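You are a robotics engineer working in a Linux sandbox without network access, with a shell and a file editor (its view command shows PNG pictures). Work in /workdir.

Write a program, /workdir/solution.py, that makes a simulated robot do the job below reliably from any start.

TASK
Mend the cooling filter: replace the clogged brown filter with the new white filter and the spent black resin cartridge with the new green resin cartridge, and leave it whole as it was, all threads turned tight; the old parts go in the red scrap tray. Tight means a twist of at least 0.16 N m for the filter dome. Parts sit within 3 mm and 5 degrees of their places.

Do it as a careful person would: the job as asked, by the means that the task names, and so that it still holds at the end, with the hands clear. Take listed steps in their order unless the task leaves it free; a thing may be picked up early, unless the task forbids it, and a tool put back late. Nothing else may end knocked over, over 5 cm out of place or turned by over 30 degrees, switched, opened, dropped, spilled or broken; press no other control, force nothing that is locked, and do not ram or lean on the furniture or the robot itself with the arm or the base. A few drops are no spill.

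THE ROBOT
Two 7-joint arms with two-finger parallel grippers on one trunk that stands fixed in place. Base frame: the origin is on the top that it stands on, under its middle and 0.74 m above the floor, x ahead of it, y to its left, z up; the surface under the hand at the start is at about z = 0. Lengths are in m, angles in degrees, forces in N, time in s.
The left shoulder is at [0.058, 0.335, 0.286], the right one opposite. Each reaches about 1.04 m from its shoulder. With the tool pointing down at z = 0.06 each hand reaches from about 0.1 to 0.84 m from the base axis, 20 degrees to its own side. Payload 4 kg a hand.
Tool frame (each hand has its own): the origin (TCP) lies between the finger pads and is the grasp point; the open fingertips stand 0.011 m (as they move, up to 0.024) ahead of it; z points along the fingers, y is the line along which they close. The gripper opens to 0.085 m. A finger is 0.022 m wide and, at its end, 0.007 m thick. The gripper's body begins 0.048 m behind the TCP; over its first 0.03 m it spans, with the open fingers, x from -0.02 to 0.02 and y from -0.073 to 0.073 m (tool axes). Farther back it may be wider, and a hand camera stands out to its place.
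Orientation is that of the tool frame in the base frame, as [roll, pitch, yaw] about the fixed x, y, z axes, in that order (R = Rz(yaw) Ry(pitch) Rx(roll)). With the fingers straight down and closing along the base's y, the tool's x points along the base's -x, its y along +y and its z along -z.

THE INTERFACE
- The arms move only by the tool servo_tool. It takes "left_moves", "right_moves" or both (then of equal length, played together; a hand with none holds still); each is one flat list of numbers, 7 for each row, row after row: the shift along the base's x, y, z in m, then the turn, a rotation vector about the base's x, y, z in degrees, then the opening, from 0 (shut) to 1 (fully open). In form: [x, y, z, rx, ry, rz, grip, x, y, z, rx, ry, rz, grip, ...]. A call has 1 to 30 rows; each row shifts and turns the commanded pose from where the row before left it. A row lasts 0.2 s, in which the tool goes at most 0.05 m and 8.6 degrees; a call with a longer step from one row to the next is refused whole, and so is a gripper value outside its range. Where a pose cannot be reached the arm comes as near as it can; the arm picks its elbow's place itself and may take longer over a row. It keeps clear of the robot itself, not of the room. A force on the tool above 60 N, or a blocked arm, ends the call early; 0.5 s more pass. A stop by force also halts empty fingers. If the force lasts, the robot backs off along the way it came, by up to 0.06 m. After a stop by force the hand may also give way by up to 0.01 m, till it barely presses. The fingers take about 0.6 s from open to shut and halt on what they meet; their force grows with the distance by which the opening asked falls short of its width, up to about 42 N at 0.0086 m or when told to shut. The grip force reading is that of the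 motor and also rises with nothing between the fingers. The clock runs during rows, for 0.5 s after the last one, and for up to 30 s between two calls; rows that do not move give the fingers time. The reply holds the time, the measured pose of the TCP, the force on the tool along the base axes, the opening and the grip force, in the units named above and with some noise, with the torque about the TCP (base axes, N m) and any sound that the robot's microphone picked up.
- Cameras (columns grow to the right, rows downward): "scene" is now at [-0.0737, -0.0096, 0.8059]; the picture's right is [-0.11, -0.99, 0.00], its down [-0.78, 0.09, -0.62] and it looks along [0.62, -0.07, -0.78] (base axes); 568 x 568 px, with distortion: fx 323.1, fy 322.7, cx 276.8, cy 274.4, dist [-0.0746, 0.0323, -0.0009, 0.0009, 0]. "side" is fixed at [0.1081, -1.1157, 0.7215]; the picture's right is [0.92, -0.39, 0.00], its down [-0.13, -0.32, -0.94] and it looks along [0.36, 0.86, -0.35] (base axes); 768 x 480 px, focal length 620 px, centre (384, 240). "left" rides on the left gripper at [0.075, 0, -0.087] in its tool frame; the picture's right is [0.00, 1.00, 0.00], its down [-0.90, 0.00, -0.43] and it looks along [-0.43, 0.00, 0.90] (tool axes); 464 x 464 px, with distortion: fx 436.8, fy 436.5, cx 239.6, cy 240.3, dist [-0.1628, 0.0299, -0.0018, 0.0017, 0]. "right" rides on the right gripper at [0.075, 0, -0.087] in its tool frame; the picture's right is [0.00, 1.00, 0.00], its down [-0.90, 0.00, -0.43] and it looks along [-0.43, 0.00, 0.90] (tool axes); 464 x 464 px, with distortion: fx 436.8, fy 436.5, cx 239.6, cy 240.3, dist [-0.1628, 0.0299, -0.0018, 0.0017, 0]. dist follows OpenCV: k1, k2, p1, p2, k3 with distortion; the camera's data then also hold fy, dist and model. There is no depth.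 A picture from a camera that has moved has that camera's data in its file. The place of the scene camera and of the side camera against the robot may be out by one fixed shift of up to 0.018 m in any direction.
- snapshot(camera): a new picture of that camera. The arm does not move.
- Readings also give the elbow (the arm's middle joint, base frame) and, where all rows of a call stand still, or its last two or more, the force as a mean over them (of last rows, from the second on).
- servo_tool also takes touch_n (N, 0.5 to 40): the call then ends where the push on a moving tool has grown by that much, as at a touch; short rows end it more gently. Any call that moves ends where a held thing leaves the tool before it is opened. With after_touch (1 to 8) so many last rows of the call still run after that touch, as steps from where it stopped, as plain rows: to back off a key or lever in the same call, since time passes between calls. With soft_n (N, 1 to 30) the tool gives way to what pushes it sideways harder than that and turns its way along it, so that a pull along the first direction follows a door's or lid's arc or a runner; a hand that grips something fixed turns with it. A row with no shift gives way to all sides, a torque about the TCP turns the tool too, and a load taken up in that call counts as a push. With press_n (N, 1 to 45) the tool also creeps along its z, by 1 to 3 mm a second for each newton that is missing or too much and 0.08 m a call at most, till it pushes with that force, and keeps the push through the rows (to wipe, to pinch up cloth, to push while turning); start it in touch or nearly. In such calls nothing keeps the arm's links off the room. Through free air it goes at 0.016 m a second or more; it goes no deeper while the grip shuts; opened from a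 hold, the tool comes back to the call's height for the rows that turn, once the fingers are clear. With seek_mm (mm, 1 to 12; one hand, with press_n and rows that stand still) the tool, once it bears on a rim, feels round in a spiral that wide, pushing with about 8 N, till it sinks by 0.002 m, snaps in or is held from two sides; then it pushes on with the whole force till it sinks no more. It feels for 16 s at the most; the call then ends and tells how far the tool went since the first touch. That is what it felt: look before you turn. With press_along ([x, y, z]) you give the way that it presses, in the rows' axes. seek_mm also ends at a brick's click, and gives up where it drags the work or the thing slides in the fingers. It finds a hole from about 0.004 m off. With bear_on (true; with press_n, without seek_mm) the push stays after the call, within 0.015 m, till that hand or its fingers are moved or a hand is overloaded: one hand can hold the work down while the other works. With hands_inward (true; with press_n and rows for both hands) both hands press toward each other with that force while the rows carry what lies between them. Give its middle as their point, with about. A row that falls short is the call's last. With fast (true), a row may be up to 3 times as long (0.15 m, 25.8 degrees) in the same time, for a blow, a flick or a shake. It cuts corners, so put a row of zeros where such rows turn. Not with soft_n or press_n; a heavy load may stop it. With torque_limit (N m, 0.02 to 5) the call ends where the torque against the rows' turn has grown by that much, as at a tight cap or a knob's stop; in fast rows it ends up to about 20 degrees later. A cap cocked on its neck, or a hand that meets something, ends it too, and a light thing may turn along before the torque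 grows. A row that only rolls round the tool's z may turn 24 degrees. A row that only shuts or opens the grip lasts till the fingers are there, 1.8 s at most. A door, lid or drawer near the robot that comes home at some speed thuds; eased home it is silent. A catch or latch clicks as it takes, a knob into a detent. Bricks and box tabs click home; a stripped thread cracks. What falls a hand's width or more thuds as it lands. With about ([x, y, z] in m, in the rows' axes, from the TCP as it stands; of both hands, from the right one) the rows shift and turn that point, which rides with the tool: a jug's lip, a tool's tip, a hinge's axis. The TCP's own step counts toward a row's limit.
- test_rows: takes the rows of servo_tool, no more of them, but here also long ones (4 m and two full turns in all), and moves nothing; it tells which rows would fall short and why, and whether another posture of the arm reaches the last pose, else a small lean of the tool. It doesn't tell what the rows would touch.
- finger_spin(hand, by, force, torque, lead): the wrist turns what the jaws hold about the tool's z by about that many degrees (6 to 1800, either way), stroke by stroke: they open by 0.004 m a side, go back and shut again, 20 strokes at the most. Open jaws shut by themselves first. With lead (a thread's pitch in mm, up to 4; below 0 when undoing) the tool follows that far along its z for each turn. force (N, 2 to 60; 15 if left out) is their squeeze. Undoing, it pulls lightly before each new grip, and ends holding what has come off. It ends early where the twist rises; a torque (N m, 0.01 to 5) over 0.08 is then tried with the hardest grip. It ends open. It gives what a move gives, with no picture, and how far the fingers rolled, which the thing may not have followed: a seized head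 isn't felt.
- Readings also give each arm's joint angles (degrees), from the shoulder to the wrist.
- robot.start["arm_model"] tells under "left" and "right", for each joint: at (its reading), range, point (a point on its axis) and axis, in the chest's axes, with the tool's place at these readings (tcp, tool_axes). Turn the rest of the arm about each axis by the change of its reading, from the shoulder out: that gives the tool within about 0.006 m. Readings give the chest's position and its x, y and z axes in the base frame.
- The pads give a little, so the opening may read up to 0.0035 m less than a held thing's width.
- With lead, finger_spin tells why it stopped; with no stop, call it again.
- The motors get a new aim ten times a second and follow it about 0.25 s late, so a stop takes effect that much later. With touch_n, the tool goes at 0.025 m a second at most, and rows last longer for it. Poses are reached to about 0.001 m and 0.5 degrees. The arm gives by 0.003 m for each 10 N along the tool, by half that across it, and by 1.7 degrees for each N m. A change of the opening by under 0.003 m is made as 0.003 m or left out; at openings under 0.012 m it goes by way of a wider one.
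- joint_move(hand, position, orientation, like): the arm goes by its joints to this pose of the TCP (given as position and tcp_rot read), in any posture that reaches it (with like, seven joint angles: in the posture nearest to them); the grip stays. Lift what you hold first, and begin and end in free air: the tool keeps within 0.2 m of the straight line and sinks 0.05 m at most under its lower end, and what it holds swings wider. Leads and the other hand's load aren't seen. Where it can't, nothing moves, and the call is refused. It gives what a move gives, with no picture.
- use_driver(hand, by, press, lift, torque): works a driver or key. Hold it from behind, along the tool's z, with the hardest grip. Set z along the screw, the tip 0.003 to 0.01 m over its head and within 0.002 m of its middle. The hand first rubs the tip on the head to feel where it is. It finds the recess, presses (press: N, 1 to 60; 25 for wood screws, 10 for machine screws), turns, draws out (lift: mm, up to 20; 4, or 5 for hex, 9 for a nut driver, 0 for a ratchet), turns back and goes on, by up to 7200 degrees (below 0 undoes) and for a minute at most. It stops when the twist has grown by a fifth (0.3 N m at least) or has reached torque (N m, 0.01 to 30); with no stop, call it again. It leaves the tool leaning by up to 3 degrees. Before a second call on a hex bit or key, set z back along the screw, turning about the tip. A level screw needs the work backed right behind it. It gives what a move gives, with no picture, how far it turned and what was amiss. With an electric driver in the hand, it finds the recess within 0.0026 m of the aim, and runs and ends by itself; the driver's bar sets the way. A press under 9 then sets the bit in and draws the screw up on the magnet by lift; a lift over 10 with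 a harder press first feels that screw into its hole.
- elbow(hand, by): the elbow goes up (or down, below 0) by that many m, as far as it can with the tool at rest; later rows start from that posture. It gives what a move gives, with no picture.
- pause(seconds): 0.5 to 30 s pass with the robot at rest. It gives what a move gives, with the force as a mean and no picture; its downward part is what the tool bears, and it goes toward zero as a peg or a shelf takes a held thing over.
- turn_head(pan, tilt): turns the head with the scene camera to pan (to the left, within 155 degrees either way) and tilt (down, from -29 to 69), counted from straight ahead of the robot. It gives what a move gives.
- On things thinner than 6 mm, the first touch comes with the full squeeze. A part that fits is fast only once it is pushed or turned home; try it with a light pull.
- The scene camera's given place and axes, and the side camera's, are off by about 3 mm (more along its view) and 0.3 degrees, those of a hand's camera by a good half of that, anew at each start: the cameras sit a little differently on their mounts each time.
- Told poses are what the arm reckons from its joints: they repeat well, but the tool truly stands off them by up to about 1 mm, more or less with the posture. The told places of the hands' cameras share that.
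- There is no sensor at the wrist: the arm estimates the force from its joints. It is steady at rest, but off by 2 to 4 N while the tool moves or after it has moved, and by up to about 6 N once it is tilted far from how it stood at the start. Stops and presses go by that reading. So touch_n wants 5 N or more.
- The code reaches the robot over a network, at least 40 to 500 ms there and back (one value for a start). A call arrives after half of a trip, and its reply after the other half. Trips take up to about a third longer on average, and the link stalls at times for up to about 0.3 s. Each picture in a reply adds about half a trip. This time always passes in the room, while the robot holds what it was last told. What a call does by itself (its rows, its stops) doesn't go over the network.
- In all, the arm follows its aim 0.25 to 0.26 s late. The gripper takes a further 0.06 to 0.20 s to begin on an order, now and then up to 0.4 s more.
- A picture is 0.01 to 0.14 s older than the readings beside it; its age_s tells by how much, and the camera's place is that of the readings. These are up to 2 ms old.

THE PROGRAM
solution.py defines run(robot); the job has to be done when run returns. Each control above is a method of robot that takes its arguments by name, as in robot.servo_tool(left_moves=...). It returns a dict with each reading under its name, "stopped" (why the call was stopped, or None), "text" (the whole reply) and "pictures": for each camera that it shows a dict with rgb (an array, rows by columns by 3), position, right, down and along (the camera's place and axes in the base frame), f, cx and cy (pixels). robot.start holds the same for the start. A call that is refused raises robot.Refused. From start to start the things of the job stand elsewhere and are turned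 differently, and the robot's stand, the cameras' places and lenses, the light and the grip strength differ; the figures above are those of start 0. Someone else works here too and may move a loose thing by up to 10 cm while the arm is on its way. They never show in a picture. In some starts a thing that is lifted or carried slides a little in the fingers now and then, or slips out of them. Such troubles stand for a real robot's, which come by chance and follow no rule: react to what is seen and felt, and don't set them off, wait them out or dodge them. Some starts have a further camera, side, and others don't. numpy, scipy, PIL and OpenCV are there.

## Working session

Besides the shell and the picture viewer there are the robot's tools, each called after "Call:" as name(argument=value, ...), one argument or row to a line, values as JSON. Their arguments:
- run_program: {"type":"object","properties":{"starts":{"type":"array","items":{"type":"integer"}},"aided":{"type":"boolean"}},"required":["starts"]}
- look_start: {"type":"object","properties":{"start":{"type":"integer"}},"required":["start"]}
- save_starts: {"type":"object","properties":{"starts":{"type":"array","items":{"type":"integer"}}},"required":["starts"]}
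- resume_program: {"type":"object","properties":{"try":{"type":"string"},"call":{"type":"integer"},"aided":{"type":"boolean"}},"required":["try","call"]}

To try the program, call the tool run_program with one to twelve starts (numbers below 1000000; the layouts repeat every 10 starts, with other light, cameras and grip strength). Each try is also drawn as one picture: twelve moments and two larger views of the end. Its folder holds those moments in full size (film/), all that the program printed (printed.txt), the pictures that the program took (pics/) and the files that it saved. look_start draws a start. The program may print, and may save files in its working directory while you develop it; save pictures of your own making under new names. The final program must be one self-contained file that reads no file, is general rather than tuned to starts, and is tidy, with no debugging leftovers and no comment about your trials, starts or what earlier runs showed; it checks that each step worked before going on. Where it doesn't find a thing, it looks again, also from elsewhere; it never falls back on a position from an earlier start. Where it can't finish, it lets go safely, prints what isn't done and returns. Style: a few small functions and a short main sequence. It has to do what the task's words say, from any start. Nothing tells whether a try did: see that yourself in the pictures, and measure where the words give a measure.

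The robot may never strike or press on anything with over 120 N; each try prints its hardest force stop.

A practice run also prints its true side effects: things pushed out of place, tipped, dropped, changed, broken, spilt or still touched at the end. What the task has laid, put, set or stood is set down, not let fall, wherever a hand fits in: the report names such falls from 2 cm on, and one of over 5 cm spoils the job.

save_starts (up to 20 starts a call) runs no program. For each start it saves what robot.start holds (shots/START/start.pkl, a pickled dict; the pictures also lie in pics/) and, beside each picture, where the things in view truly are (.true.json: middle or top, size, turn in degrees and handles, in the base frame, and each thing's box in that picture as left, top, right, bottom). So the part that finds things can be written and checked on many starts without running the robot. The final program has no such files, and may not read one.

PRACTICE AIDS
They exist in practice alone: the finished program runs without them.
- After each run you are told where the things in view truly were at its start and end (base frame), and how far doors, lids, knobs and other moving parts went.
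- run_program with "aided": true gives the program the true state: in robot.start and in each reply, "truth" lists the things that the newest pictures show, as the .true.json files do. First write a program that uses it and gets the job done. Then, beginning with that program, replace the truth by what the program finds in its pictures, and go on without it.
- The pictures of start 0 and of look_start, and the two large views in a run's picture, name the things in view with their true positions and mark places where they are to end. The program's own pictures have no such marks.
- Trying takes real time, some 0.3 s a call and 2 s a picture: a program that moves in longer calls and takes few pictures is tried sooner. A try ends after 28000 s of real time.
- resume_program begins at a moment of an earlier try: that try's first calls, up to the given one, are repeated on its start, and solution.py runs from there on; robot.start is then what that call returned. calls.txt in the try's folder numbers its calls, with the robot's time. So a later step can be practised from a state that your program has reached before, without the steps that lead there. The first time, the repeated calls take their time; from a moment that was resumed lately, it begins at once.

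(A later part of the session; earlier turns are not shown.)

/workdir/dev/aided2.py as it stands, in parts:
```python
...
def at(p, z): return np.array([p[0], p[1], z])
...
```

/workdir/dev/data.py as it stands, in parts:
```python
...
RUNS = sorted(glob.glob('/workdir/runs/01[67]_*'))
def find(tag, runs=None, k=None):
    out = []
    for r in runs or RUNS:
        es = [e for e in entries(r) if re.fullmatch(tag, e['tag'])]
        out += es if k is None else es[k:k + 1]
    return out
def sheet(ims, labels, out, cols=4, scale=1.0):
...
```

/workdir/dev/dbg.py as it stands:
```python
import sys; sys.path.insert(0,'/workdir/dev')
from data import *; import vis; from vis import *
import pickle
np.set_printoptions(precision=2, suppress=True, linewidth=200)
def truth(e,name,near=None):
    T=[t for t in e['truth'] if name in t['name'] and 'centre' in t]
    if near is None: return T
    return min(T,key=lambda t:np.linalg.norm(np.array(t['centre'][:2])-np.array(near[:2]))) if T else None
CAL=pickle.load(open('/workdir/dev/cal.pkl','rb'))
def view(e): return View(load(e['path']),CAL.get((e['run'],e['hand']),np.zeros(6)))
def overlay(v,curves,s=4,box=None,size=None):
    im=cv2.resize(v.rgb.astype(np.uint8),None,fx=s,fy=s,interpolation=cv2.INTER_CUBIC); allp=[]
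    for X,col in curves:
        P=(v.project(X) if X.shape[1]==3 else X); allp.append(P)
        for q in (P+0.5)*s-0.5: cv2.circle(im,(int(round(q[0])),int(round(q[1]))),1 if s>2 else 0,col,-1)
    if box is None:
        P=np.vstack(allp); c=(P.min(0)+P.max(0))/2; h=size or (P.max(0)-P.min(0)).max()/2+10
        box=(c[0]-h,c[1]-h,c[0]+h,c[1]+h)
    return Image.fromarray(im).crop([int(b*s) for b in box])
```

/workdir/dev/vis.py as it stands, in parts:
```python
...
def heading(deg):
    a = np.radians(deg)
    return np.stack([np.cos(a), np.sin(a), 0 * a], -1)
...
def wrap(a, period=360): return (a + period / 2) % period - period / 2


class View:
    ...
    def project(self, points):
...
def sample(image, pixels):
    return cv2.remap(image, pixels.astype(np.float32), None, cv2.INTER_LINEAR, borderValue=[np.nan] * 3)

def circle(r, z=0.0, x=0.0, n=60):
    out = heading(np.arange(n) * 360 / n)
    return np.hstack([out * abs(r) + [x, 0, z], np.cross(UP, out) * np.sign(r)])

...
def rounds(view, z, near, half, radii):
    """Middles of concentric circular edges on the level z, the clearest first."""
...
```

```bash
cd /workdir/dev && cat > t4.py <<'EOF'
from dbg import *
import time
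rng=np.random.default_rng(0)
for reaches in ((12,7,4,2.5,2.5),(30,18,10,6,4,2.5),(40,25,15,9,5,3,2.5)):
  for tags in ('barback_reach1','bar_lifted|barback_lifted','barback_beside','barback_over','barback_touch'):
    E=[]
    for e in find(tags):
        v=view(e); d=truth(e,'bar',e['pos'])
        if d is None: continue
        c=np.array([*d['centre'][:2],d['centre'][2]+0.017])
        if abs(c[2]-e['pos'][2])>0.03: continue
        for k in range(3):
            g=np.r_[c+rng.uniform(-1,1,3)*[0.002,0.002,0.005],d['yaw']+rng.uniform(-4,4),0,0]
            pose,q=fit(v,'yellow',bar_outline,g,[.005,.005,.01,10,0,0],reaches)
            o=heading(e['yaw']); l=heading(e['yaw']+90)
            E.append([(pose[:3]-c)@o*1000,(pose[:3]-c)@l*1000,(pose[2]-c[2])*1000,wrap(pose[3]-d['yaw'],180),q])
    E=np.array(E); G=E[E[:,4]>0.75*E[:,4].max()]; print(reaches[0],tags,len(E),len(G),'fit mean',G.mean(0),'sd',G.std(0),'q',np.percentile(E[:,4],[0,10,50,100]))
EOF
time python t4.py
```

```text
12 barback_reach1 42 28 fit mean [ 0.29  0.34 -0.49 -0.03  0.47] sd [0.38 0.64 0.41 0.29 0.04] q [0.1  0.2  0.44 0.55]
12 bar_lifted|barback_lifted 87 59 fit mean [ 0.21 -0.21  0.11 -0.03  0.49] sd [0.48 0.55 0.75 0.32 0.04] q [0.11 0.23 0.46 0.56]
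12 barback_beside 39 24 fit mean [ 0.12 -0.14  0.31 -0.05  0.52] sd [0.45 0.26 0.29 0.39 0.04] q [0.17 0.27 0.48 0.61]
12 barback_over 39 27 fit mean [ 0.04  0.04  0.61 -0.02  0.45] sd [0.36 0.43 0.46 0.41 0.04] q [0.16 0.27 0.42 0.52]
12 barback_touch 39 5 fit mean [-0.04  0.24  1.21 -0.07  0.42] sd [0.17 0.42 0.13 0.09 0.05] q [0.1  0.15 0.3  0.48]
30 barback_reach1 42 37 fit mean [ 0.26  0.39 -0.4  -0.06  0.48] sd [0.36 0.6  0.38 0.3  0.03] q [0.4  0.41 0.47 0.55]
30 bar_lifted|barback_lifted 87 72 fit mean [ 0.19 -0.12  0.04 -0.05  0.49] sd [0.48 0.58 0.72 0.31 0.04] q [0.4  0.41 0.46 0.56]
30 barback_beside 39 29 fit mean [ 0.15 -0.1   0.29 -0.09  0.53] sd [0.43 0.25 0.27 0.38 0.05] q [0.42 0.43 0.49 0.61]
30 barback_over 39 30 fit mean [ 0.09  0.07  0.58 -0.03  0.45] sd [0.36 0.42 0.55 0.41 0.04] q [0.34 0.37 0.43 0.52]
30 barback_touch 39 6 fit mean [-0.06  0.31  1.2  -0.09  0.42] sd [0.18 0.46 0.16 0.09 0.05] q [0.23 0.26 0.3  0.48]
40 barback_reach1 42 36 fit mean [ 0.27  0.47 -0.41 -0.05  0.47] sd [0.37 0.53 0.4  0.3  0.03] q [0.39 0.41 0.46 0.56]
40 bar_lifted|barback_lifted 87 71 fit mean [ 0.2  -0.15  0.04 -0.05  0.49] sd [0.48 0.58 0.74 0.32 0.04] q [0.39 0.41 0.47 0.56]
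40 barback_beside 39 28 fit mean [ 0.14 -0.11  0.31 -0.09  0.53] sd [0.44 0.26 0.26 0.39 0.04] q [0.42 0.43 0.49 0.61]
40 barback_over 39 31 fit mean [ 0.03  0.06  0.64 -0.02  0.45] sd [0.37 0.38 0.41 0.41 0.04] q [0.35 0.38 0.42 0.52]
40 barback_touch 39 7 fit mean [-0.09  0.3   1.11 -0.11  0.42] sd [0.18 0.42 0.24 0.09 0.05] q [0.23 0.25 0.3  0.48]
real	0m16.427s
user	0m16.319s
sys	0m0.207s
```

```bash
cd /workdir/dev && python -c "
from dbg import *
ims=[];labs=[]
for tag,k in (('old_reach0',0),('old_reach0',1),('new_reach0',0),('new_reach0',1),('old_reach1',0),('old_reach1',1),('new_reach1',0),('new_reach1',1),('new_over',0),('new_over',1),('new_near',0),('new_near',1),('scrap_carried',0),('scrap_carried',1),('scrap_left',1),('new_left',1)):
  e=find(tag,k=k)[3]
  ims.append(Image.open(e['path'])); labs.append(e['run']+' '+tag)
sheet(ims,labs,'/workdir/tmp/a.png',cols=4,scale=0.8)
"
```

```text
(no output)
```

View /workdir/tmp/a.png

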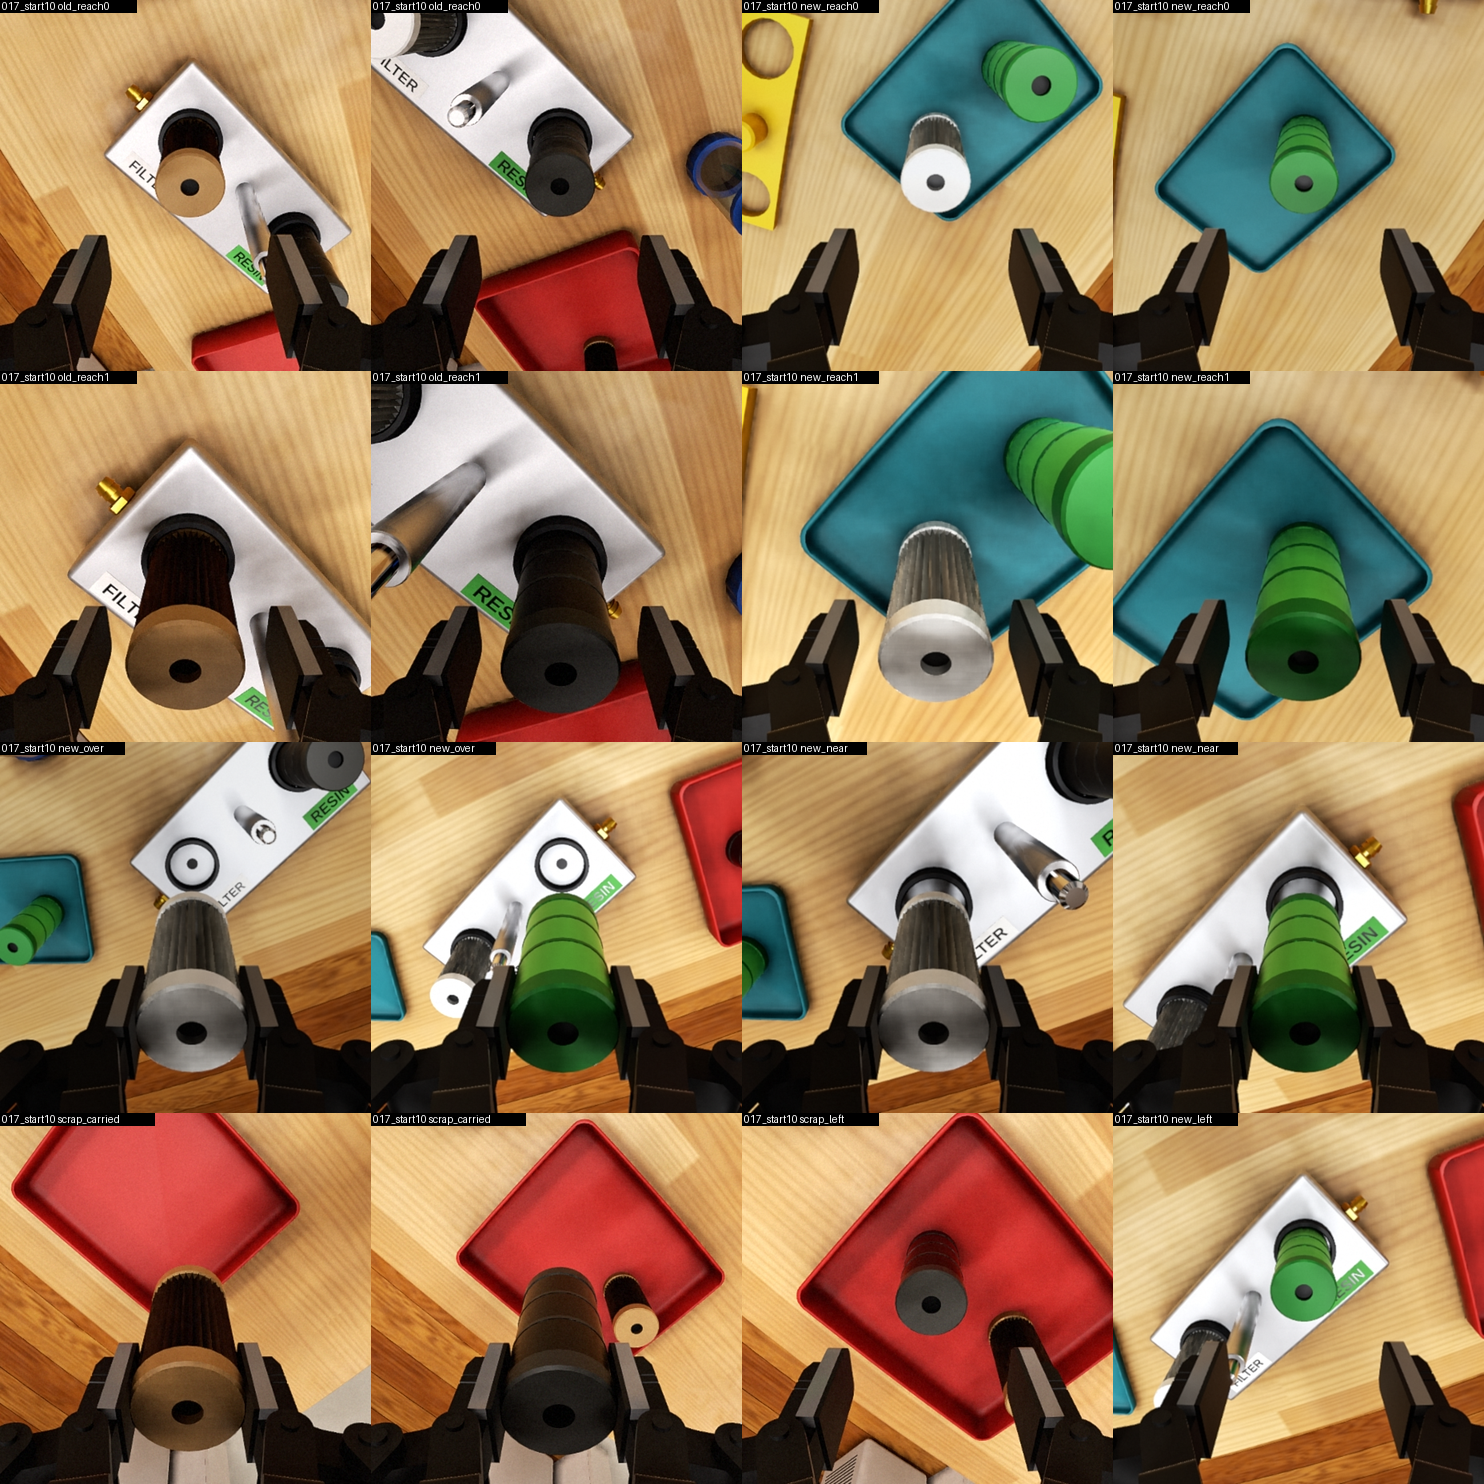

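```bash
cd /workdir/dev && cat > t5.py <<'EOF'
from dbg import *
import collections
COL=collections.defaultdict(list); FP=[]
for tags,k,z in (('survey',1,0.089),('new_reach0',None,0.089),('old_reach0',None,0.123),('new_left',None,0.123),('scrap_left',None,0.089),('new_reach1',None,0.089),('old_reach1',None,0.123)):
    E=[];miss=0;fp=[]
    for e in find(tags,k=k):
        v=view(e); T=[t for t in e['truth'] if any(n in t['name'] for n in('white','green','brown','black')) and abs(t['foot_top_z'][1]-z)<0.003]
        near=np.array(e['pos']); half=0.12 if tags!='survey' else 0.25
        R=rounds(v,z,near,half,(0.0186,0.005))
        used=set()
        for t in T:
            c=np.array([*t['centre'][:2],z]); d=np.linalg.norm((c-near)[:2])
            m=[i for i,(p,s) in enumerate(R) if np.linalg.norm((p-c)[:2])<0.004]; used|=set(m)
            if d>0.02 and tags!='survey': continue
            if not m: miss+=1; print('   miss',e['run'],t['name']); continue
            p,s=R[m[0]]; pose,q=fit(v,'any',cartridge_outline,[*p,0,0,0],[.005,.005,0,0,0,0],(5,3,2.5))
            o=heading(e['yaw']); l=heading(e['yaw']+90)
            E.append([s,(p-c)@o*1000,(pose[:3]-c)@o*1000,(pose[:3]-c)@l*1000,q])
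            col=np.nanmedian(sample(v.rgb,v.project(pose[:3]+circle(0.012)[None,:,:3]))[0],0); dot=np.nanmedian(sample(v.rgb,v.project(pose[:3]+circle(0.002)[None,:,:3]))[0],0)
            COL[t['name'],tags[-1]=='1'].append([*col,*dot])
        fp+=[(round(float(s),2),e['run'],p.round(3)[:2]) for i,(p,s) in enumerate(R) if i not in used]
    E=np.array(E); print(tags,len(E),'miss',miss,'mean',E.mean(0),'sd',E.std(0),'min',E.min(0)[[0,4]],'fp',len(fp),sorted([f[0] for f in fp])[::-1][:8])
for k,c in sorted(COL.items()):
    c=np.array(c); s=c[:,:3].sum(1,keepdims=True); print(k,'min',c.min(0).round(),'max',c.max(0).round(),'chroma',(c[:,:3]/s).min(0),(c[:,:3]/s).max(0))
EOF
time python t5.py
```

```text
survey 32 miss 0 mean [ 0.88  0.22 -0.01  0.04  0.88] sd [0.04 1.1  0.98 0.77 0.08] min [0.8 0.7] fp 18 [0.46, 0.45, 0.42, 0.42, 0.4, 0.39, 0.39, 0.38]
new_reach0 30 miss 0 mean [ 0.9   0.   -0.32 -0.09  0.88] sd [0.03 0.5  0.42 0.43 0.06] min [0.84 0.72] fp 1 [0.45]
old_reach0 30 miss 0 mean [ 0.83  0.42 -0.08 -0.1   0.79] sd [0.07 0.55 0.52 0.49 0.07] min [0.61 0.56] fp 9 [0.41, 0.41, 0.39, 0.39, 0.39, 0.39, 0.39, 0.36]
new_left 29 miss 0 mean [ 0.85  0.2  -0.26 -0.04  0.85] sd [0.03 0.54 0.44 0.38 0.07] min [0.79 0.68] fp 39 [0.59, 0.58, 0.57, 0.55, 0.54, 0.53, 0.52, 0.51]
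scrap_left 30 miss 0 mean [ 0.95  0.14 -0.09  0.07  0.94] sd [0.02 0.65 0.58 0.41 0.04] min [0.91 0.86] fp 0 []
new_reach1 30 miss 0 mean [ 0.82 -0.38 -0.61 -0.14  0.6 ] sd [0.02 0.59 0.51 0.44 0.12] min [0.78 0.4 ] fp 4 [0.39, 0.39, 0.39, 0.35]
old_reach1 30 miss 0 mean [ 0.88 -0.1  -0.38  0.06  0.5 ] sd [0.02 0.55 0.58 0.51 0.09] min [0.83 0.34] fp 5 [0.36, 0.36, 0.36, 0.35, 0.35]
('clogged brown filter', False) min [136. 103.  65.   3.   3.   3.] max [205. 161. 107.  73.  71.  79.] chroma [0.41 0.33 0.19] [0.48 0.35 0.25]
('clogged brown filter', True) min [64. 43. 18.  2.  1.  1.] max [126.  91.  55.   6.   3.   2.] chroma [0.44 0.32 0.14] [0.54 0.34 0.22]
('new green resin cartridge', False) min [ 46. 112.  59.   8.  21.  15.] max [105. 207. 113.  83.  88.  97.] chroma [0.2  0.45 0.24] [0.26 0.54 0.3 ]
('new green resin cartridge', True) min [ 9. 48. 10.  1.  2.  1.] max [27. 75. 27. 13. 14. 11.] chroma [0.12 0.56 0.14] [0.22 0.71 0.22]
('new white filter', False) min [171. 174. 179.  16.  14.  15.] max [255. 255. 255.  93.  96. 106.] chroma [0.32 0.33 0.32] [0.34 0.34 0.34]
('new white filter', True) min [119. 120. 114.   3.   3.   2.] max [202. 196. 182.  22.  21.  17.] chroma [0.33 0.33 0.31] [0.36 0.34 0.35]
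('spent black resin cartridge', False) min [46. 39. 35.  5.  4.  4.] max [71. 68. 66. 48. 47. 50.] chroma [0.31 0.33 0.29] [0.38 0.35 0.35]
('spent black resin cartridge', True) min [14. 11.  8.  1.  0.  1.] max [43. 38. 35.  2.  2.  2.] chroma [0.32 0.32 0.24] [0.44 0.35 0.34]
real	0m9.022s
user	0m8.641s
sys	0m0.311s
```

```bash
cd /workdir/dev && cat > t6.py <<'EOF'
from dbg import *
for tags in ('new_beside','new_over','old_lifted'):
  for z,radii in ((0.049,(0.0228,)),(0.049,(0.0228,0.0195)),(0.044,(0.0235,0.0187,0.005))):
    E=[];miss=0;fp=[]
    for run in RUNS:
      for k,e in enumerate(find(tags,[run])):
        v=view(e); b=truth(e,'filter block')[0]; post=at(np.array(b['centre'])+0.008*heading(b['yaw']+90),0)
        nx=[x for x in find('new_left',[run])]
        if k>=len(nx): continue
        c=at(truth(nx[k],('white','green')[k])[0]['centre'],0.038)
        c0=at(truth(find('old_reach0',[run])[k],('brown','black')[k])[0]['centre'],0.038)
        R=rounds(v,z,c,0.12,radii)
        m=[i for i,(p,s) in enumerate(R) if np.linalg.norm((p-c)[:2])<0.004]
        fp+=[round(float(s),2) for i,(p,s) in enumerate(R) if i not in m]
        if not m: miss+=1; continue
        p,s=R[m[0]]; pose,q=fit(v,'dark',socket_outline,[*p[:2],0.038,0,0,0],[.005,.005,0,0,0,0],(5,3,2.5))
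        o=heading(e['yaw']); l=heading(e['yaw']+90)
        E.append([s,(p-c0)@o*1000,(pose[:3]-c0)@o*1000,(pose[:3]-c0)@l*1000,q])
    E=np.array(E); print(tags,radii,len(E),'miss',miss,'mean',E.mean(0),'sd',E.std(0),'min',E.min(0)[[0,4]],'fp',len(fp),sorted(fp)[::-1][:8])
EOF
time python t6.py
cat > t7.py <<'EOF'
from dbg import *
rng=np.random.default_rng(0)
for tags,names in (('new_lifted|new_beside|new_over|new_near',('white','green')),('old_lifted|scrap_carried',('brown','black'))):
 for reaches in ((12,7,4,2.5,2.5),(30,18,10,6,4,2.5)):
  for name in names:
    E=[]
    for e in find(tags):
        v=view(e); d=truth(e,name,e['pos'])
        if d is None: continue
        c=np.array([*d['centre'][:2],d['foot_top_z'][1]])
        if np.linalg.norm(c-e['pos'])>0.02: continue
        g=np.r_[c+rng.uniform(-1,1,3)*[0.001,0.001,0.004],0,0,0]
        pose,q=fit(v,'any',held_outline,g,[.003,.003,.01,0,0,0],reaches)
        o=heading(e['yaw']); l=heading(e['yaw']+90)
        E.append([(pose[:3]-c)@o*1000,(pose[:3]-c)@l*1000,(pose[2]-c[2])*1000,q])
    E=np.array(E); print(reaches[0],name,len(E),'fit mean',E.mean(0),'sd',E.std(0),'max',abs(E).max(0),'q',np.percentile(E[:,3],[0,10,50,100]))
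EOF
python t7.py
```

```text
new_beside (0.0228,) 29 miss 0 mean [ 0.98 -0.54  0.09 -0.14  0.97] sd [0.   0.61 0.5  0.55 0.04] min [0.98 0.84] fp 86 [0.71, 0.69, 0.69, 0.66, 0.65, 0.62, 0.58, 0.57]
new_beside (0.0228, 0.0195) 29 miss 0 mean [ 0.93  0.04  0.14 -0.06  0.97] sd [0.01 0.53 0.47 0.52 0.05] min [0.9  0.84] fp 52 [0.67, 0.64, 0.61, 0.59, 0.55, 0.53, 0.47, 0.45]
new_beside (0.0235, 0.0187, 0.005) 29 miss 0 mean [ 0.97 -0.23  0.11 -0.14  0.97] sd [0.01 0.6  0.5  0.53 0.04] min [0.96 0.87] fp 9 [0.46, 0.46, 0.42, 0.41, 0.41, 0.4, 0.36, 0.36]
new_over (0.0228,) 29 miss 0 mean [ 0.98 -2.18 -0.03 -0.14  0.97] sd [0.   0.63 0.49 0.57 0.03] min [0.97 0.91] fp 102 [0.79, 0.79, 0.79, 0.75, 0.71, 0.61, 0.61, 0.55]
new_over (0.0228, 0.0195) 29 miss 0 mean [ 0.93 -2.3  -0.03 -0.16  0.97] sd [0.01 0.63 0.49 0.56 0.03] min [0.9  0.91] fp 57 [0.78, 0.73, 0.72, 0.7, 0.68, 0.57, 0.56, 0.5]
new_over (0.0235, 0.0187, 0.005) 29 miss 0 mean [ 0.97 -1.01 -0.02 -0.15  0.97] sd [0.   0.57 0.49 0.57 0.03] min [0.96 0.91] fp 9 [0.51, 0.5, 0.49, 0.47, 0.45, 0.38, 0.37, 0.37]
old_lifted (0.0228,) 29 miss 0 mean [ 0.97 -2.13  0.09 -0.14  0.97] sd [0.   0.64 0.64 0.53 0.03] min [0.96 0.91] fp 102 [0.74, 0.74, 0.7, 0.68, 0.66, 0.64, 0.56, 0.56]
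old_lifted (0.0228, 0.0195) 29 miss 0 mean [ 0.92 -2.22  0.08 -0.14  0.97] sd [0.01 0.65 0.64 0.53 0.03] min [0.91 0.91] fp 44 [0.71, 0.69, 0.67, 0.64, 0.62, 0.58, 0.52, 0.51]
old_lifted (0.0235, 0.0187, 0.005) 29 miss 0 mean [ 0.97 -0.95  0.1  -0.16  0.97] sd [0.01 0.72 0.64 0.54 0.03] min [0.95 0.91] fp 21 [0.46, 0.44, 0.44, 0.43, 0.42, 0.42, 0.41, 0.41]
12 white 60 fit mean [ 1.54 -0.1  -1.86  0.65] sd [1.87 0.46 2.12 0.18] max [4.96 1.13 5.51 0.9 ] q [0.2  0.41 0.66 0.9 ]
12 green 56 fit mean [ 0.79 -0.1  -0.99  0.56] sd [0.84 0.36 1.75 0.08] max [2.33 0.89 6.55 0.69] q [0.28 0.43 0.58 0.69]
30 white 60 fit mean [ 2.76 -0.14 -2.96  0.76] sd [3.1  0.43 2.85 0.16] max [8.05 1.15 7.05 0.93] q [0.27 0.55 0.83 0.93]
30 green 56 fit mean [ 1.19 -0.12 -1.89  0.61] sd [0.83 0.33 0.7  0.05] max [4.59 0.78 4.62 0.79] q [0.51 0.55 0.6  0.79]
12 brown 30 fit mean [ 1.54  0.12 -1.4   0.61] sd [1.73 0.32 2.75 0.16] max [4.44 0.97 5.73 0.89] q [0.33 0.4  0.6  0.89]
12 black 30 fit mean [ 1.15  0.1  -1.7   0.52] sd [0.84 0.38 1.75 0.1 ] max [2.83 0.87 7.48 0.67] q [0.18 0.43 0.53 0.67]
30 brown 30 fit mean [ 2.61  0.17 -3.15  0.71] sd [1.93 0.37 1.59 0.15] max [6.   0.96 5.29 0.89] q [0.18 0.55 0.77 0.89]
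30 black 30 fit mean [ 1.35  0.13 -1.98  0.55] sd [0.61 0.36 0.49 0.08] max [2.82 0.84 2.84 0.72] q [0.44 0.45 0.56 0.72]
real	0m13.317s
user	0m12.217s
sys	0m1.049s
```

```bash
cd /workdir/runs && grep -E "tight|EARLY" 017_start6/trace.txt | cut -c1-170 | head -50; echo; for r in 017_start7 017_start11 017_start148 016_start4; do grep -E "tight|EARLY" $r/trace.txt | cut -c1-170; echo; done; grep -B3 -A3 "left the tool" 017_start8/trace.txt 017_start9/trace.txt | cut -c1-260
```

```text
 458.2 r EARLY 30.703141693138292 [ 0.4895 -0.0859  0.1652] [179.4, -0.3, 114.3] o 0.0399 F [ 1.7 -0.7  2.4] Tz -0.08 q [  0  43 -52  89  36  66  55]
 465.7 r tightA False 72.2 [ 0.4905 -0.0857  0.1647] [179.4, -0.6, 72.8] o 0.0399 F [ 0.5 -0.7  2.4] Tz 0.19 q [  5  39 -41  89  28  62  20]
 472.4 r tightB True 99.2 [ 0.4911 -0.0862  0.1646] [179.5, -0.6, 46.0] o 0.0399 F [ 1.7 -1.6  1.5] Tz 0.01 q [  9  37 -33  89  23  60  -2]
 480.4 r tightA True 159.2 [ 0.4916 -0.0873  0.164 ] [179.6, -0.7, -13.9] o 0.0399 F [4.2 0.1 1.4] Tz -0.1 q [ 19  34 -16  89  12  59 -53]
 489.1 r tightA True 219.2 [ 0.4905 -0.0884  0.1634] [179.9, -0.3, -74.3] o 0.0399 F [ 2.3 -3.4  1. ] Tz -0.02 q [  28   33   -1   89    1   58 -104]
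 504.3 r tightA True 279.2 [ 0.4905 -0.0863  0.1644] [-179.7, -0.2, 85.0] o 0.0399 F [ 0.4 -0.2  0.5] Tz -0.02 q [ -2  45 -55  88  38  68  24]
 514.6 r tightA True 339.2 [ 0.491  -0.0867  0.1639] [-179.7, -0.2, 24.9] o 0.0399 F [ 0.4 -3.1  2.3] Tz -0.01 q [  5  39 -41  88  28  63 -27]
 523.4 r tightA True 399.2 [ 0.4908 -0.0874  0.1634] [-179.7, -0.3, -34.9] o 0.0399 F [ 0.7 -2.2  2.5] Tz 0.0 q [ 14  35 -26  89  17  59 -78]
 538.7 r tightA True 459.2 [ 0.4906 -0.0864  0.165 ] [-179.4, 0.1, 85.1] o 0.0399 F [ 0.5 -1.6  1.7] Tz 0.03 q [ -7  57 -76  87  55  80  13]
 546.2 r tightA True 519.2 [ 0.4907 -0.0868  0.1642] [-179.5, 0.2, 25.0] o 0.0399 F [-0.7 -3.6  0.8] Tz -0.02 q [ -5  49 -64  88  45  72 -40]
 555.4 r tightA True 579.2 [ 0.4904 -0.0873  0.1637] [-179.5, 0.0, -35.0] o 0.0399 F [ 0.3 -7.   1. ] Tz 0.03 q [  0  42 -50  89  35  65 -93]
 566.0 r tightA False 590.6 [ 0.4901 -0.087   0.165 ] [-179.5, -0.1, 133.6] o 0.0399 F [-1.5 -0.1  0.8] Tz 0.15 q [ -8  62 -85  87  62  87  56]
 572.8 r tightB True 617.6 [ 0.4901 -0.087   0.1648] [-179.5, 0.1, 107.0] o 0.0399 F [ 0.1 -1.1  0.7] Tz 0.1 q [ -8  59 -80  87  58  84  32]
 672.7 l tightA False 1049.5 [0.477  0.0327 0.1558] [-179.6, -0.2, -44.5] o 0.0395 F [ 0.7 -1.3  1.9] Tz 0.05 q [ 26  36 -15  86  11  59   0]
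 680.3 l tightB True 1076.5 [0.4771 0.0328 0.1555] [-179.6, -0.2, -70.7] o 0.0395 F [-1.4  0.1  1.3] Tz 0.28 q [ 22  37 -22  86  16  60  23]
 681.9 l tightA False 1082.3 [0.4771 0.0329 0.1555] [-179.6, 0.1, -77.3] o 0.0392 F [0.2 0.3 1.5] Tz -0.15 q [ 21  38 -24  86  17  60  28]
 683.4 l tightB False 1083.1 [0.4771 0.0329 0.1555] [-179.6, 0.0, -78.1] o 0.0392 F [ 0.2 -0.7  1.9] Tz -0.17 q [ 21  38 -24  86  17  60  29]

 550.6 r tightA False 1062.2 [0.4853 0.0051 0.1564] [-179.9, -0.3, 2.8] o 0.0401 F [ 1.4  1.4 -0.4] Tz -0.3 q [ 53  40  26  80 -18  64 -21]
 554.4 r tightB False 1070.2 [0.4853 0.005  0.1563] [-179.9, -0.3, -5.2] o 0.0401 F [ 0.9  1.1 -0.2] Tz 0.04 q [ 54  40  28  80 -20  64 -28]
 660.8 l tightA False 1067.8 [0.4467 0.1214 0.1589] [-179.9, -0.4, -62.8] o 0.0391 F [0.6 1.3 0.2] Tz -0.11 q [ 23  27  -7 101   4  52  31]
 663.9 l tightB False 1073.2 [0.4468 0.1215 0.1589] [-179.9, -0.4, -68.2] o 0.0391 F [ 0.4 -0.7  0.4] Tz -0.03 q [ 22  27  -8 101   4  52  36]

 525.6 r tightA False 1072.3 [0.4731 0.0005 0.1548] [180.0, -0.4, -7.3] o 0.0399 F [1.2 0.2 1.3] Tz -0.18 q [ 44  37   9  83  -6  60 -41]
 527.3 r tightB False 1074.2 [0.4731 0.0006 0.1548] [-180.0, -0.4, -9.2] o 0.0399 F [ 2.6 -0.6  0.6] Tz 0.13 q [ 44  37   9  83  -6  60 -43]
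 634.1 l tightA False 1068.6 [0.5255 0.1079 0.1551] [-179.5, -0.3, -63.6] o 0.0393 F [ 0.5 -1.  -0.5] Tz -0.02 q [ 16  37 -15  85  11  59  30]
 640.2 l tightB False 1080.1 [0.5256 0.108  0.155 ] [-179.6, -0.4, -75.1] o 0.0393 F [-0.4  1.1 -0.8] Tz -0.16 q [ 14  37 -18  85  13  59  40]

 443.4 r tightA False 1055.6 [ 0.4534 -0.1555  0.1547] [179.8, 0.3, 9.4] o 0.0401 F [-1.1 -0.8 -0.8] Tz 0.07 q [ 32  26  11 103  -6  51  -9]
 450.9 r tightB False 1076.5 [ 0.4534 -0.1554  0.1545] [179.7, 0.2, -11.5] o 0.0401 F [-0.8 -0.8 -1. ] Tz 0.1 q [ 35  27  16 103  -9  52 -27]
 548.4 l tightA False 1064.4 [ 0.4365 -0.0356  0.1564] [-179.0, 0.3, -59.4] o 0.0391 F [-1.6  0.6  1.4] Tz -0.08 q [ 30  40 -25  82  19  62   0]
 555.5 l tightB False 1078.9 [ 0.4369 -0.0353  0.1562] [-179.0, 0.3, -73.9] o 0.0391 F [0.  1.9 0.7] Tz 0.05 q [ 28  40 -28  83  22  62  13]

 479.1 r tight False 1064.5 [ 0.4499 -0.0313  0.1568] [-179.9, -0.3, 0.5] o 0.0396 F [ 0.4 -3.2 -1.4] Tz -0.04 q [ 53  34  25  91 -16  58 -23]
 481.4 r tight False 1067.6 [ 0.4498 -0.0313  0.1568] [-179.9, -0.3, -2.6] o 0.0396 F [ 1.3 -2.4 -2.7] Tz 0.19 q [ 54  34  26  92 -17  58 -26]
 582.2 l tight False 1063.8 [0.444  0.0886 0.1553] [-179.3, -0.1, -58.8] o 0.04 F [ 0.6 -1.1 -0.1] Tz 0.01 q [28 29 -6 98  4 52 23]
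 584.6 l tight False 1067.2 [0.4439 0.0887 0.1552] [-179.3, -0.1, -62.2] o 0.04 F [ 1.7 -0.7  0.5] Tz -0.02 q [28 29 -7 99  5 52 26]

017_start8/trace.txt- 374.7 l down black [0.5366 0.1695 0.0842] [-179.9, 0.3, -134.6] o 0.0372 F [1.3 0.4 1.1] Tz 0.0 q [ -2  46 -35  92  31  52  91]
017_start8/trace.txt-   stands ([0.536, 0.169, 0.047], 0)
017_start8/trace.txt-   held green new_gripped t=394.8 offset [-0.0007  0.0005  0.0378] tilt 0 dyaw 135 open 0.0372 centre [0.532, -0.303, 0.047]
017_start8/trace.txt:   ! right 396.3 ['stopped in row 2 (right hand): the held thing left the tool; the commanded pose is now the measured one']
017_start8/trace.txt-   held green new_lifted t=398.5 offset [-0.0003 -0.0006  0.2019] tilt 0 dyaw 136 open 0.0 centre [0.531, -0.303, 0.047]
017_start8/trace.txt-FAILED lost green
017_start8/trace.txt-[('cooling filter block', [0.452, -0.096, 0.074], 0), ('new white filter', [0.453, -0.156, 0.081], 0), ('new green resin cartridge', [0.531, -0.303, 0.047], 0), ('filter dome', [0.334, -0.231, 0.057], 0), ('filter dome', [0.335, 0.048, 0.0
--
017_start9/trace.txt- 703.6 l tightB False 1081.4 [ 0.5191 -0.0352  0.1563] [-179.7, -0.1, -76.4] o 0.0391 F [ 1.4  0.1 -0.1] Tz 0.02 q [ 23  49 -33  67  26  71  21]
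017_start9/trace.txt-   dome: [0.519, -0.036, 0.095] -133.0
017_start9/trace.txt-   held bar barback_gripped t=723.8 offset [0.0001 0.0002 0.0177] tilt 0 dyaw 90 open 0.024 centre [0.335, -0.381, 0.017]
017_start9/trace.txt:   ! right 725.9 ['stopped in row 2 (right hand): the held thing left the tool; the commanded pose is now the measured one']
017_start9/trace.txt-   held bar barback_lifted t=727.7 offset [ 0.0003 -0.0009  0.2228] tilt 0 dyaw 91 open 0.0 centre [0.335, -0.382, 0.017]
017_start9/trace.txt-FAILED lost bar
017_start9/trace.txt-[('cooling filter block', [0.492, -0.09, 0.074], 0), ('new white filter', [0.453, -0.135, 0.081], 0), ('new green resin cartridge', [0.52, -0.035, 0.081], 0), ('filter dome', [0.453, -0.135, 0.095], 0), ('filter dome', [0.519, -0.036, 0.09
```

```bash
cd /workdir/runs && grep -vE "^   held" 017_start13/trace.txt | cut -c1-175 | awk 'NR<=95'
```

```text
  57.6 l holding [0.4566 0.1306 0.0869] [-179.7, -69.9, -85.2] o 0.0507 F [5.2 1.  1.1] Tz -0.49 q [-46  73 -47 116 -48  31 152]
  72.9 l press [0.4566 0.1306 0.0869] [-179.7, -69.9, -85.2] o 0.0507 F [ 4.   5.9 20.6] Tz -0.35 q [-46  73 -47 116 -48  31 152]
  74.6 r pull [0.4652 0.0667 0.1652] [-179.8, -0.1, -173.1] o 0.0241 F [ 0.7 -1.2 -7.4] Tz 0.12 q [ 23  49 -44  71  34  73 120]
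  76.2 r pull [0.4652 0.0667 0.1652] [-179.8, -0.1, -173.1] o 0.0241 F [  1.7   0.3 -15.3] Tz 0.11 q [ 23  49 -44  71  34  73 120]
   ! right 77.9 ['heard: pop']
  77.9 r pull [0.465  0.0672 0.1765] [-179.8, 0.0, -173.0] o 0.0241 F [ 0.5 -3.6  0.4] Tz 0.08 q [ 23  49 -45  70  33  74 120]
  81.6 l eased [0.4566 0.1305 0.0869] [-179.8, -70.0, -85.2] o 0.0507 F [4.  2.4 0.9] Tz -0.45 q [-46  73 -47 116 -48  31 152]
  82.9 l opened [0.4554 0.13   0.087 ] [-179.8, -70.0, -85.2] o 0.0851 F [1.7 0.8 1. ] Tz -0.35 q [-46  73 -47 116 -48  30 152]
   ! right 99.2 ['stopped in row 10 (right hand): the force on the tool changed by as much as was asked; the commanded pose now ']
   ! right 100.4 ['stopped in row 2 (right hand): the force on the tool changed by as much as was asked; the commanded pose now l']
 100.4 r down bar [ 0.3363 -0.3796  0.0341] [180.0, 0.0, 179.9] o 0.0241 F [-0.8 -0.4  1.9] Tz -0.08 q [-38  37 -38 136  59  25 129]
   stands ([0.336, -0.38, 0.017], 0)
 127.3 r undone [0.4727 0.0069 0.1589] [-180.0, 0.5, 145.3] o 0.04 F [-4.7 -6.4  0.7] Tz -0.07 q [  8  54 -65  80  50  77  70]
 137.7 r undone [0.4728 0.0067 0.1602] [-180.0, 0.5, 145.5] o 0.0395 F [-3.2 -2.7 -1.7] Tz -0.14 q [  8  55 -67  80  51  78  70]
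 147.8 r undone [0.4725 0.0069 0.1624] [-179.9, 0.3, 145.3] o 0.0392 F [-2.6 -3.9 -0.9] Tz -0.18 q [  9  53 -64  79  48  76  71]
 158.2 r undone [0.4728 0.0068 0.1637] [-180.0, 0.4, 145.2] o 0.04 F [-3.1 -4.  -2.9] Tz -0.17 q [  9  53 -64  79  48  77  71]
 167.9 r undone [0.4724 0.0074 0.166 ] [-180.0, 0.0, 145.2] o 0.04 F [-2.  -2.3 -0.3] Tz 0.16 q [  9  53 -64  79  48  77  72]
spot [ 0.335 -0.07   0.   ] 0.10381167505499067
   ! right 178.4 ['stopped in row 10 (right hand): the force on the tool changed by as much as was asked; the commanded pose now ']
   ! right 179.6 ['stopped in row 3 (right hand): the force on the tool changed by as much as was asked; the commanded pose now l']
 179.6 r down dome [ 0.3358 -0.0692  0.1184] [179.9, 0.1, -179.8] o 0.04 F [-1.1 -2.   1. ] Tz -0.14 q [ -2  49 -73 114  54  62  84]
   stands ([0.335, -0.069, 0.057], 0)
 203.8 l undone [0.4566 0.1259 0.1576] [179.7, 0.3, 85.2] o 0.0395 F [-0.7  1.6  0.3] Tz 0.09 q [ 72  49  80 102 -51  74 -65]
 213.8 l undone [0.4568 0.1256 0.1596] [179.5, 0.1, 85.4] o 0.04 F [-4.8  3.  -2.3] Tz -0.03 q [ 72  49  80 102 -51  74 -65]
 225.4 l undone [0.457  0.1264 0.1617] [179.5, 0.5, 85.3] o 0.0395 F [-5.7  2.9 -1.8] Tz -0.06 q [ 72  49  80 102 -51  75 -65]
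 237.1 l undone [0.4567 0.1264 0.1636] [179.6, 0.5, 85.5] o 0.0392 F [-4.4  3.8  0.4] Tz -0.13 q [ 72  49  80 101 -51  75 -65]
 248.1 l undone [0.4569 0.1266 0.1659] [179.6, 0.2, 84.9] o 0.0395 F [-0.7 -2.9  0.5] Tz 0.07 q [ 72  49  80 101 -50  75 -65]
spot [0.335 0.15  0.   ] 0.06882998295699301
   ! left 266.3 ['stopped in row 10 (left hand): the force on the tool changed by as much as was asked; the commanded pose now l']
   ! left 267.5 ['stopped in row 2 (left hand): the force on the tool changed by as much as was asked; the commanded pose now li']
 267.5 l down dome [0.3353 0.1514 0.1176] [179.9, 0.0, -179.7] o 0.0395 F [-2.3 -1.3  1.2] Tz 0.12 q [ 54  21  26 125 -15  37 163]
   stands ([0.335, 0.151, 0.057], 0)
   ! left 300.2 ['stopped in row 10 (left hand): the force on the tool changed by as much as was asked; the commanded pose now l']
   ! left 301.4 ['stopped in row 3 (left hand): the force on the tool changed by as much as was asked; the commanded pose now li']
 301.4 l down brown [0.4481 0.3551 0.0848] [-179.9, -0.1, -135.4] o 0.0372 F [-2.4 -0.3  0. ] Tz 0.12 q [ -3  30   2 115  -2  35 141]
   stands ([0.448, 0.355, 0.047], 0)
   ! right 336.9 ['stopped in row 11 (right hand): the force on the tool changed by as much as was asked; the commanded pose now ']
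   ! right 338.2 ['stopped in row 3 (right hand): the force on the tool changed by as much as was asked; the commanded pose now l']
 338.2 r seated white [0.4726 0.0072 0.119 ] [-179.8, -0.1, 142.2] o 0.0372 F [-2.1 -1.6  1.7] Tz 0.02 q [  8  59 -66  82  54  74  64]
   in: [0.473, 0.007, 0.081] [0.4724 0.0075 0.    ]
   ! left 369.5 ['stopped in row 10 (left hand): the force on the tool changed by as much as was asked; the commanded pose now l']
   ! left 370.7 ['stopped in row 3 (left hand): the force on the tool changed by as much as was asked; the commanded pose now li']
 370.7 l down black [0.4433 0.266  0.0839] [-179.8, -0.2, -134.4] o 0.0372 F [-1.4 -2.   1.7] Tz 0.23 q [  8  30  -2 115   1  35 124]
   stands ([0.444, 0.266, 0.047], 0)
   ! right 408.6 ['stopped in row 9 (right hand): the force on the tool changed by as much as was asked; the commanded pose now l']
 410.1 r false touch at 0.1282 [0.4574 0.1263 0.1184] [179.8, 0.2, 142.0] o 0.0372 F [-2.  -2.4  3.3] Tz 0.14 q [ 25  64 -64  64  55  80  62]
   ! right 411.4 ['stopped in row 2 (right hand): the force on the tool changed by as much as was asked; the commanded pose now l']
   ! right 412.7 ['stopped in row 3 (right hand): the force on the tool changed by as much as was asked; the commanded pose now l']
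 412.7 r seated green [0.458  0.1269 0.1187] [-179.6, -0.3, 142.0] o 0.0372 F [-1.8 -2.9  0.9] Tz 0.05 q [ 25  64 -64  63  54  81  63]
   in: [0.457, 0.127, 0.081] [0.4577 0.1266 0.    ]
   ! right 445.5 ['stopped in row 10 (right hand): the force on the tool changed by as much as was asked; the commanded pose now ']
   ! right 446.8 ['stopped in row 3 (right hand): the force on the tool changed by as much as was asked; the commanded pose now l']
 446.8 r seated dome [0.4722 0.0071 0.1658] [179.7, 0.2, 142.0] o 0.04 F [-1.7 -0.9  0.5] Tz 0.12 q [  8  55 -68  79  51  79  66]
   ! right 507.8 ['stopped in row 19 (right hand): the torque grew by the amount asked; the commanded pose is now the measured on']
 507.8 r tightA False 1061.4 [0.4717 0.0071 0.1567] [-179.7, -0.4, 3.6] o 0.04 F [-0.8 -1.4  0.9] Tz 0.03 q [ 55  39  28  83 -19  62 -20]
   ! right 515.1 ['stopped in row 22 (right hand): the torque grew by the amount asked; the commanded pose is now the measured on']
 515.1 r tightB False 1079.3 [0.4717 0.0071 0.1565] [-179.7, -0.3, -14.3] o 0.04 F [-1.3 -1.8 -0.3] Tz 0.27 q [ 58  40  32  83 -22  63 -36]
   dome: [0.472, 0.007, 0.095] 165.0
   ! left 556.0 ['stopped in row 10 (left hand): the force on the tool changed by as much as was asked; the commanded pose now l']
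   ! left 557.2 ['stopped in row 3 (left hand): the force on the tool changed by as much as was asked; the commanded pose now li']
 557.2 l seated dome [0.457  0.1263 0.1658] [179.7, 0.2, -128.2] o 0.0395 F [-2.4  0.2  0.6] Tz 0.25 q [  2  33 -38  98  23  58  80]
   ! left 621.1 ['stopped in row 22 (left hand): the torque grew by the amount asked; the commanded pose is now the measured one']
 621.1 l tightA False 1066.9 [0.4578 0.127  0.1568] [-179.8, -0.4, -61.9] o 0.0395 F [-1.1  1.   1. ] Tz 0.11 q [ 23  28  -5 100   3  52  32]
   ! left 626.6 ['stopped in row 19 (left hand): the torque grew by the amount asked; the commanded pose is now the measured one']
 626.6 l tightB False 1081.1 [0.4578 0.127  0.1567] [-179.8, -0.5, -76.1] o 0.0395 F [-0.4 -0.1  1.7] Tz 0.02 q [ 20  28  -9 100   5  52  45]
   dome: [0.458, 0.127, 0.095] -45.0
   ! right 656.2 ['stopped in row 11 (right hand): the force on the tool changed by as much as was asked; the commanded pose now ']
   ! right 657.5 ['stopped in row 3 (right hand): the force on the tool changed by as much as was asked; the commanded pose now l']
 657.5 r bar touch [0.4653 0.0673 0.1674] [179.9, 0.0, -173.0] o 0.0241 F [-2.3 -0.8  1.8] Tz 0.11 q [ 20  52 -54  71  41  76 115]
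 659.7 r press 15 [0.4656 0.0675 0.1673] [179.9, 0.2, -173.1] o 0.0241 F [-3.2 -2.2 15.4] Tz 0.07 q [ 20  52 -54  71  42  76 115]
   ! right 661.6 ['heard: snap']
 661.6 r press 25 [0.4651 0.0675 0.1665] [179.9, 0.4, -173.1] o 0.0241 F [-5.2 -5.5 25.3] Tz 0.08 q [ 20  52 -54  71  42  76 115]
 666.7 r tug [0.4654 0.0675 0.1665] [179.9, -0.3, -173.0] o 0.0241 F [ 1.2  3.9 -9.4] Tz 0.08 q [ 20  53 -54  70  41  76 116]
 669.9 r SHORT of [0.4654 0.0675 0.26  ] 6.999476403085239 [0.4648 0.0672 0.2665] [-179.9, 0.0, -173.0] o 0.0431 F [-0.7 -1.5 -0.3] Tz -0.07 q [ 22  47 -55  59  37  90 120]
```

```bash
cd /workdir/dev && python -c "
from dbg import *
ims=[];labs=[]
for tag,k in (('hold0',0),('domeon_beside',0),('domeon_over',1),('dome_done',1)):
  for e in find(tag,k=k)[2:14:3]:
    ims.append(Image.open(e['path'])); labs.append(e['run']+' '+tag)
sheet(ims,labs,'/workdir/tmp/a.png',cols=4,scale=0.8)
"; ls /workdir/runs/017_start13 /workdir/runs | head -80
```

```text
/workdir/runs:
002_start0
003_start0
004_start0
004_start1
004_start2
005_start0
006_start0
007_start0
008_start0
009_start1
010_start1
011_start1
012_start1
013_start1
014_start1
015_start1
016_start2
016_start3
016_start4
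016_start5
017_start10
017_start1000
017_start11
017_start13
017_start148
017_start259
017_start26
017_start37
017_start6
017_start7
017_start8
017_start9

/workdir/runs/017_start13:
calls.txt
film
film.png
log.json
pics
printed.txt
solution.py
trace.txt
```

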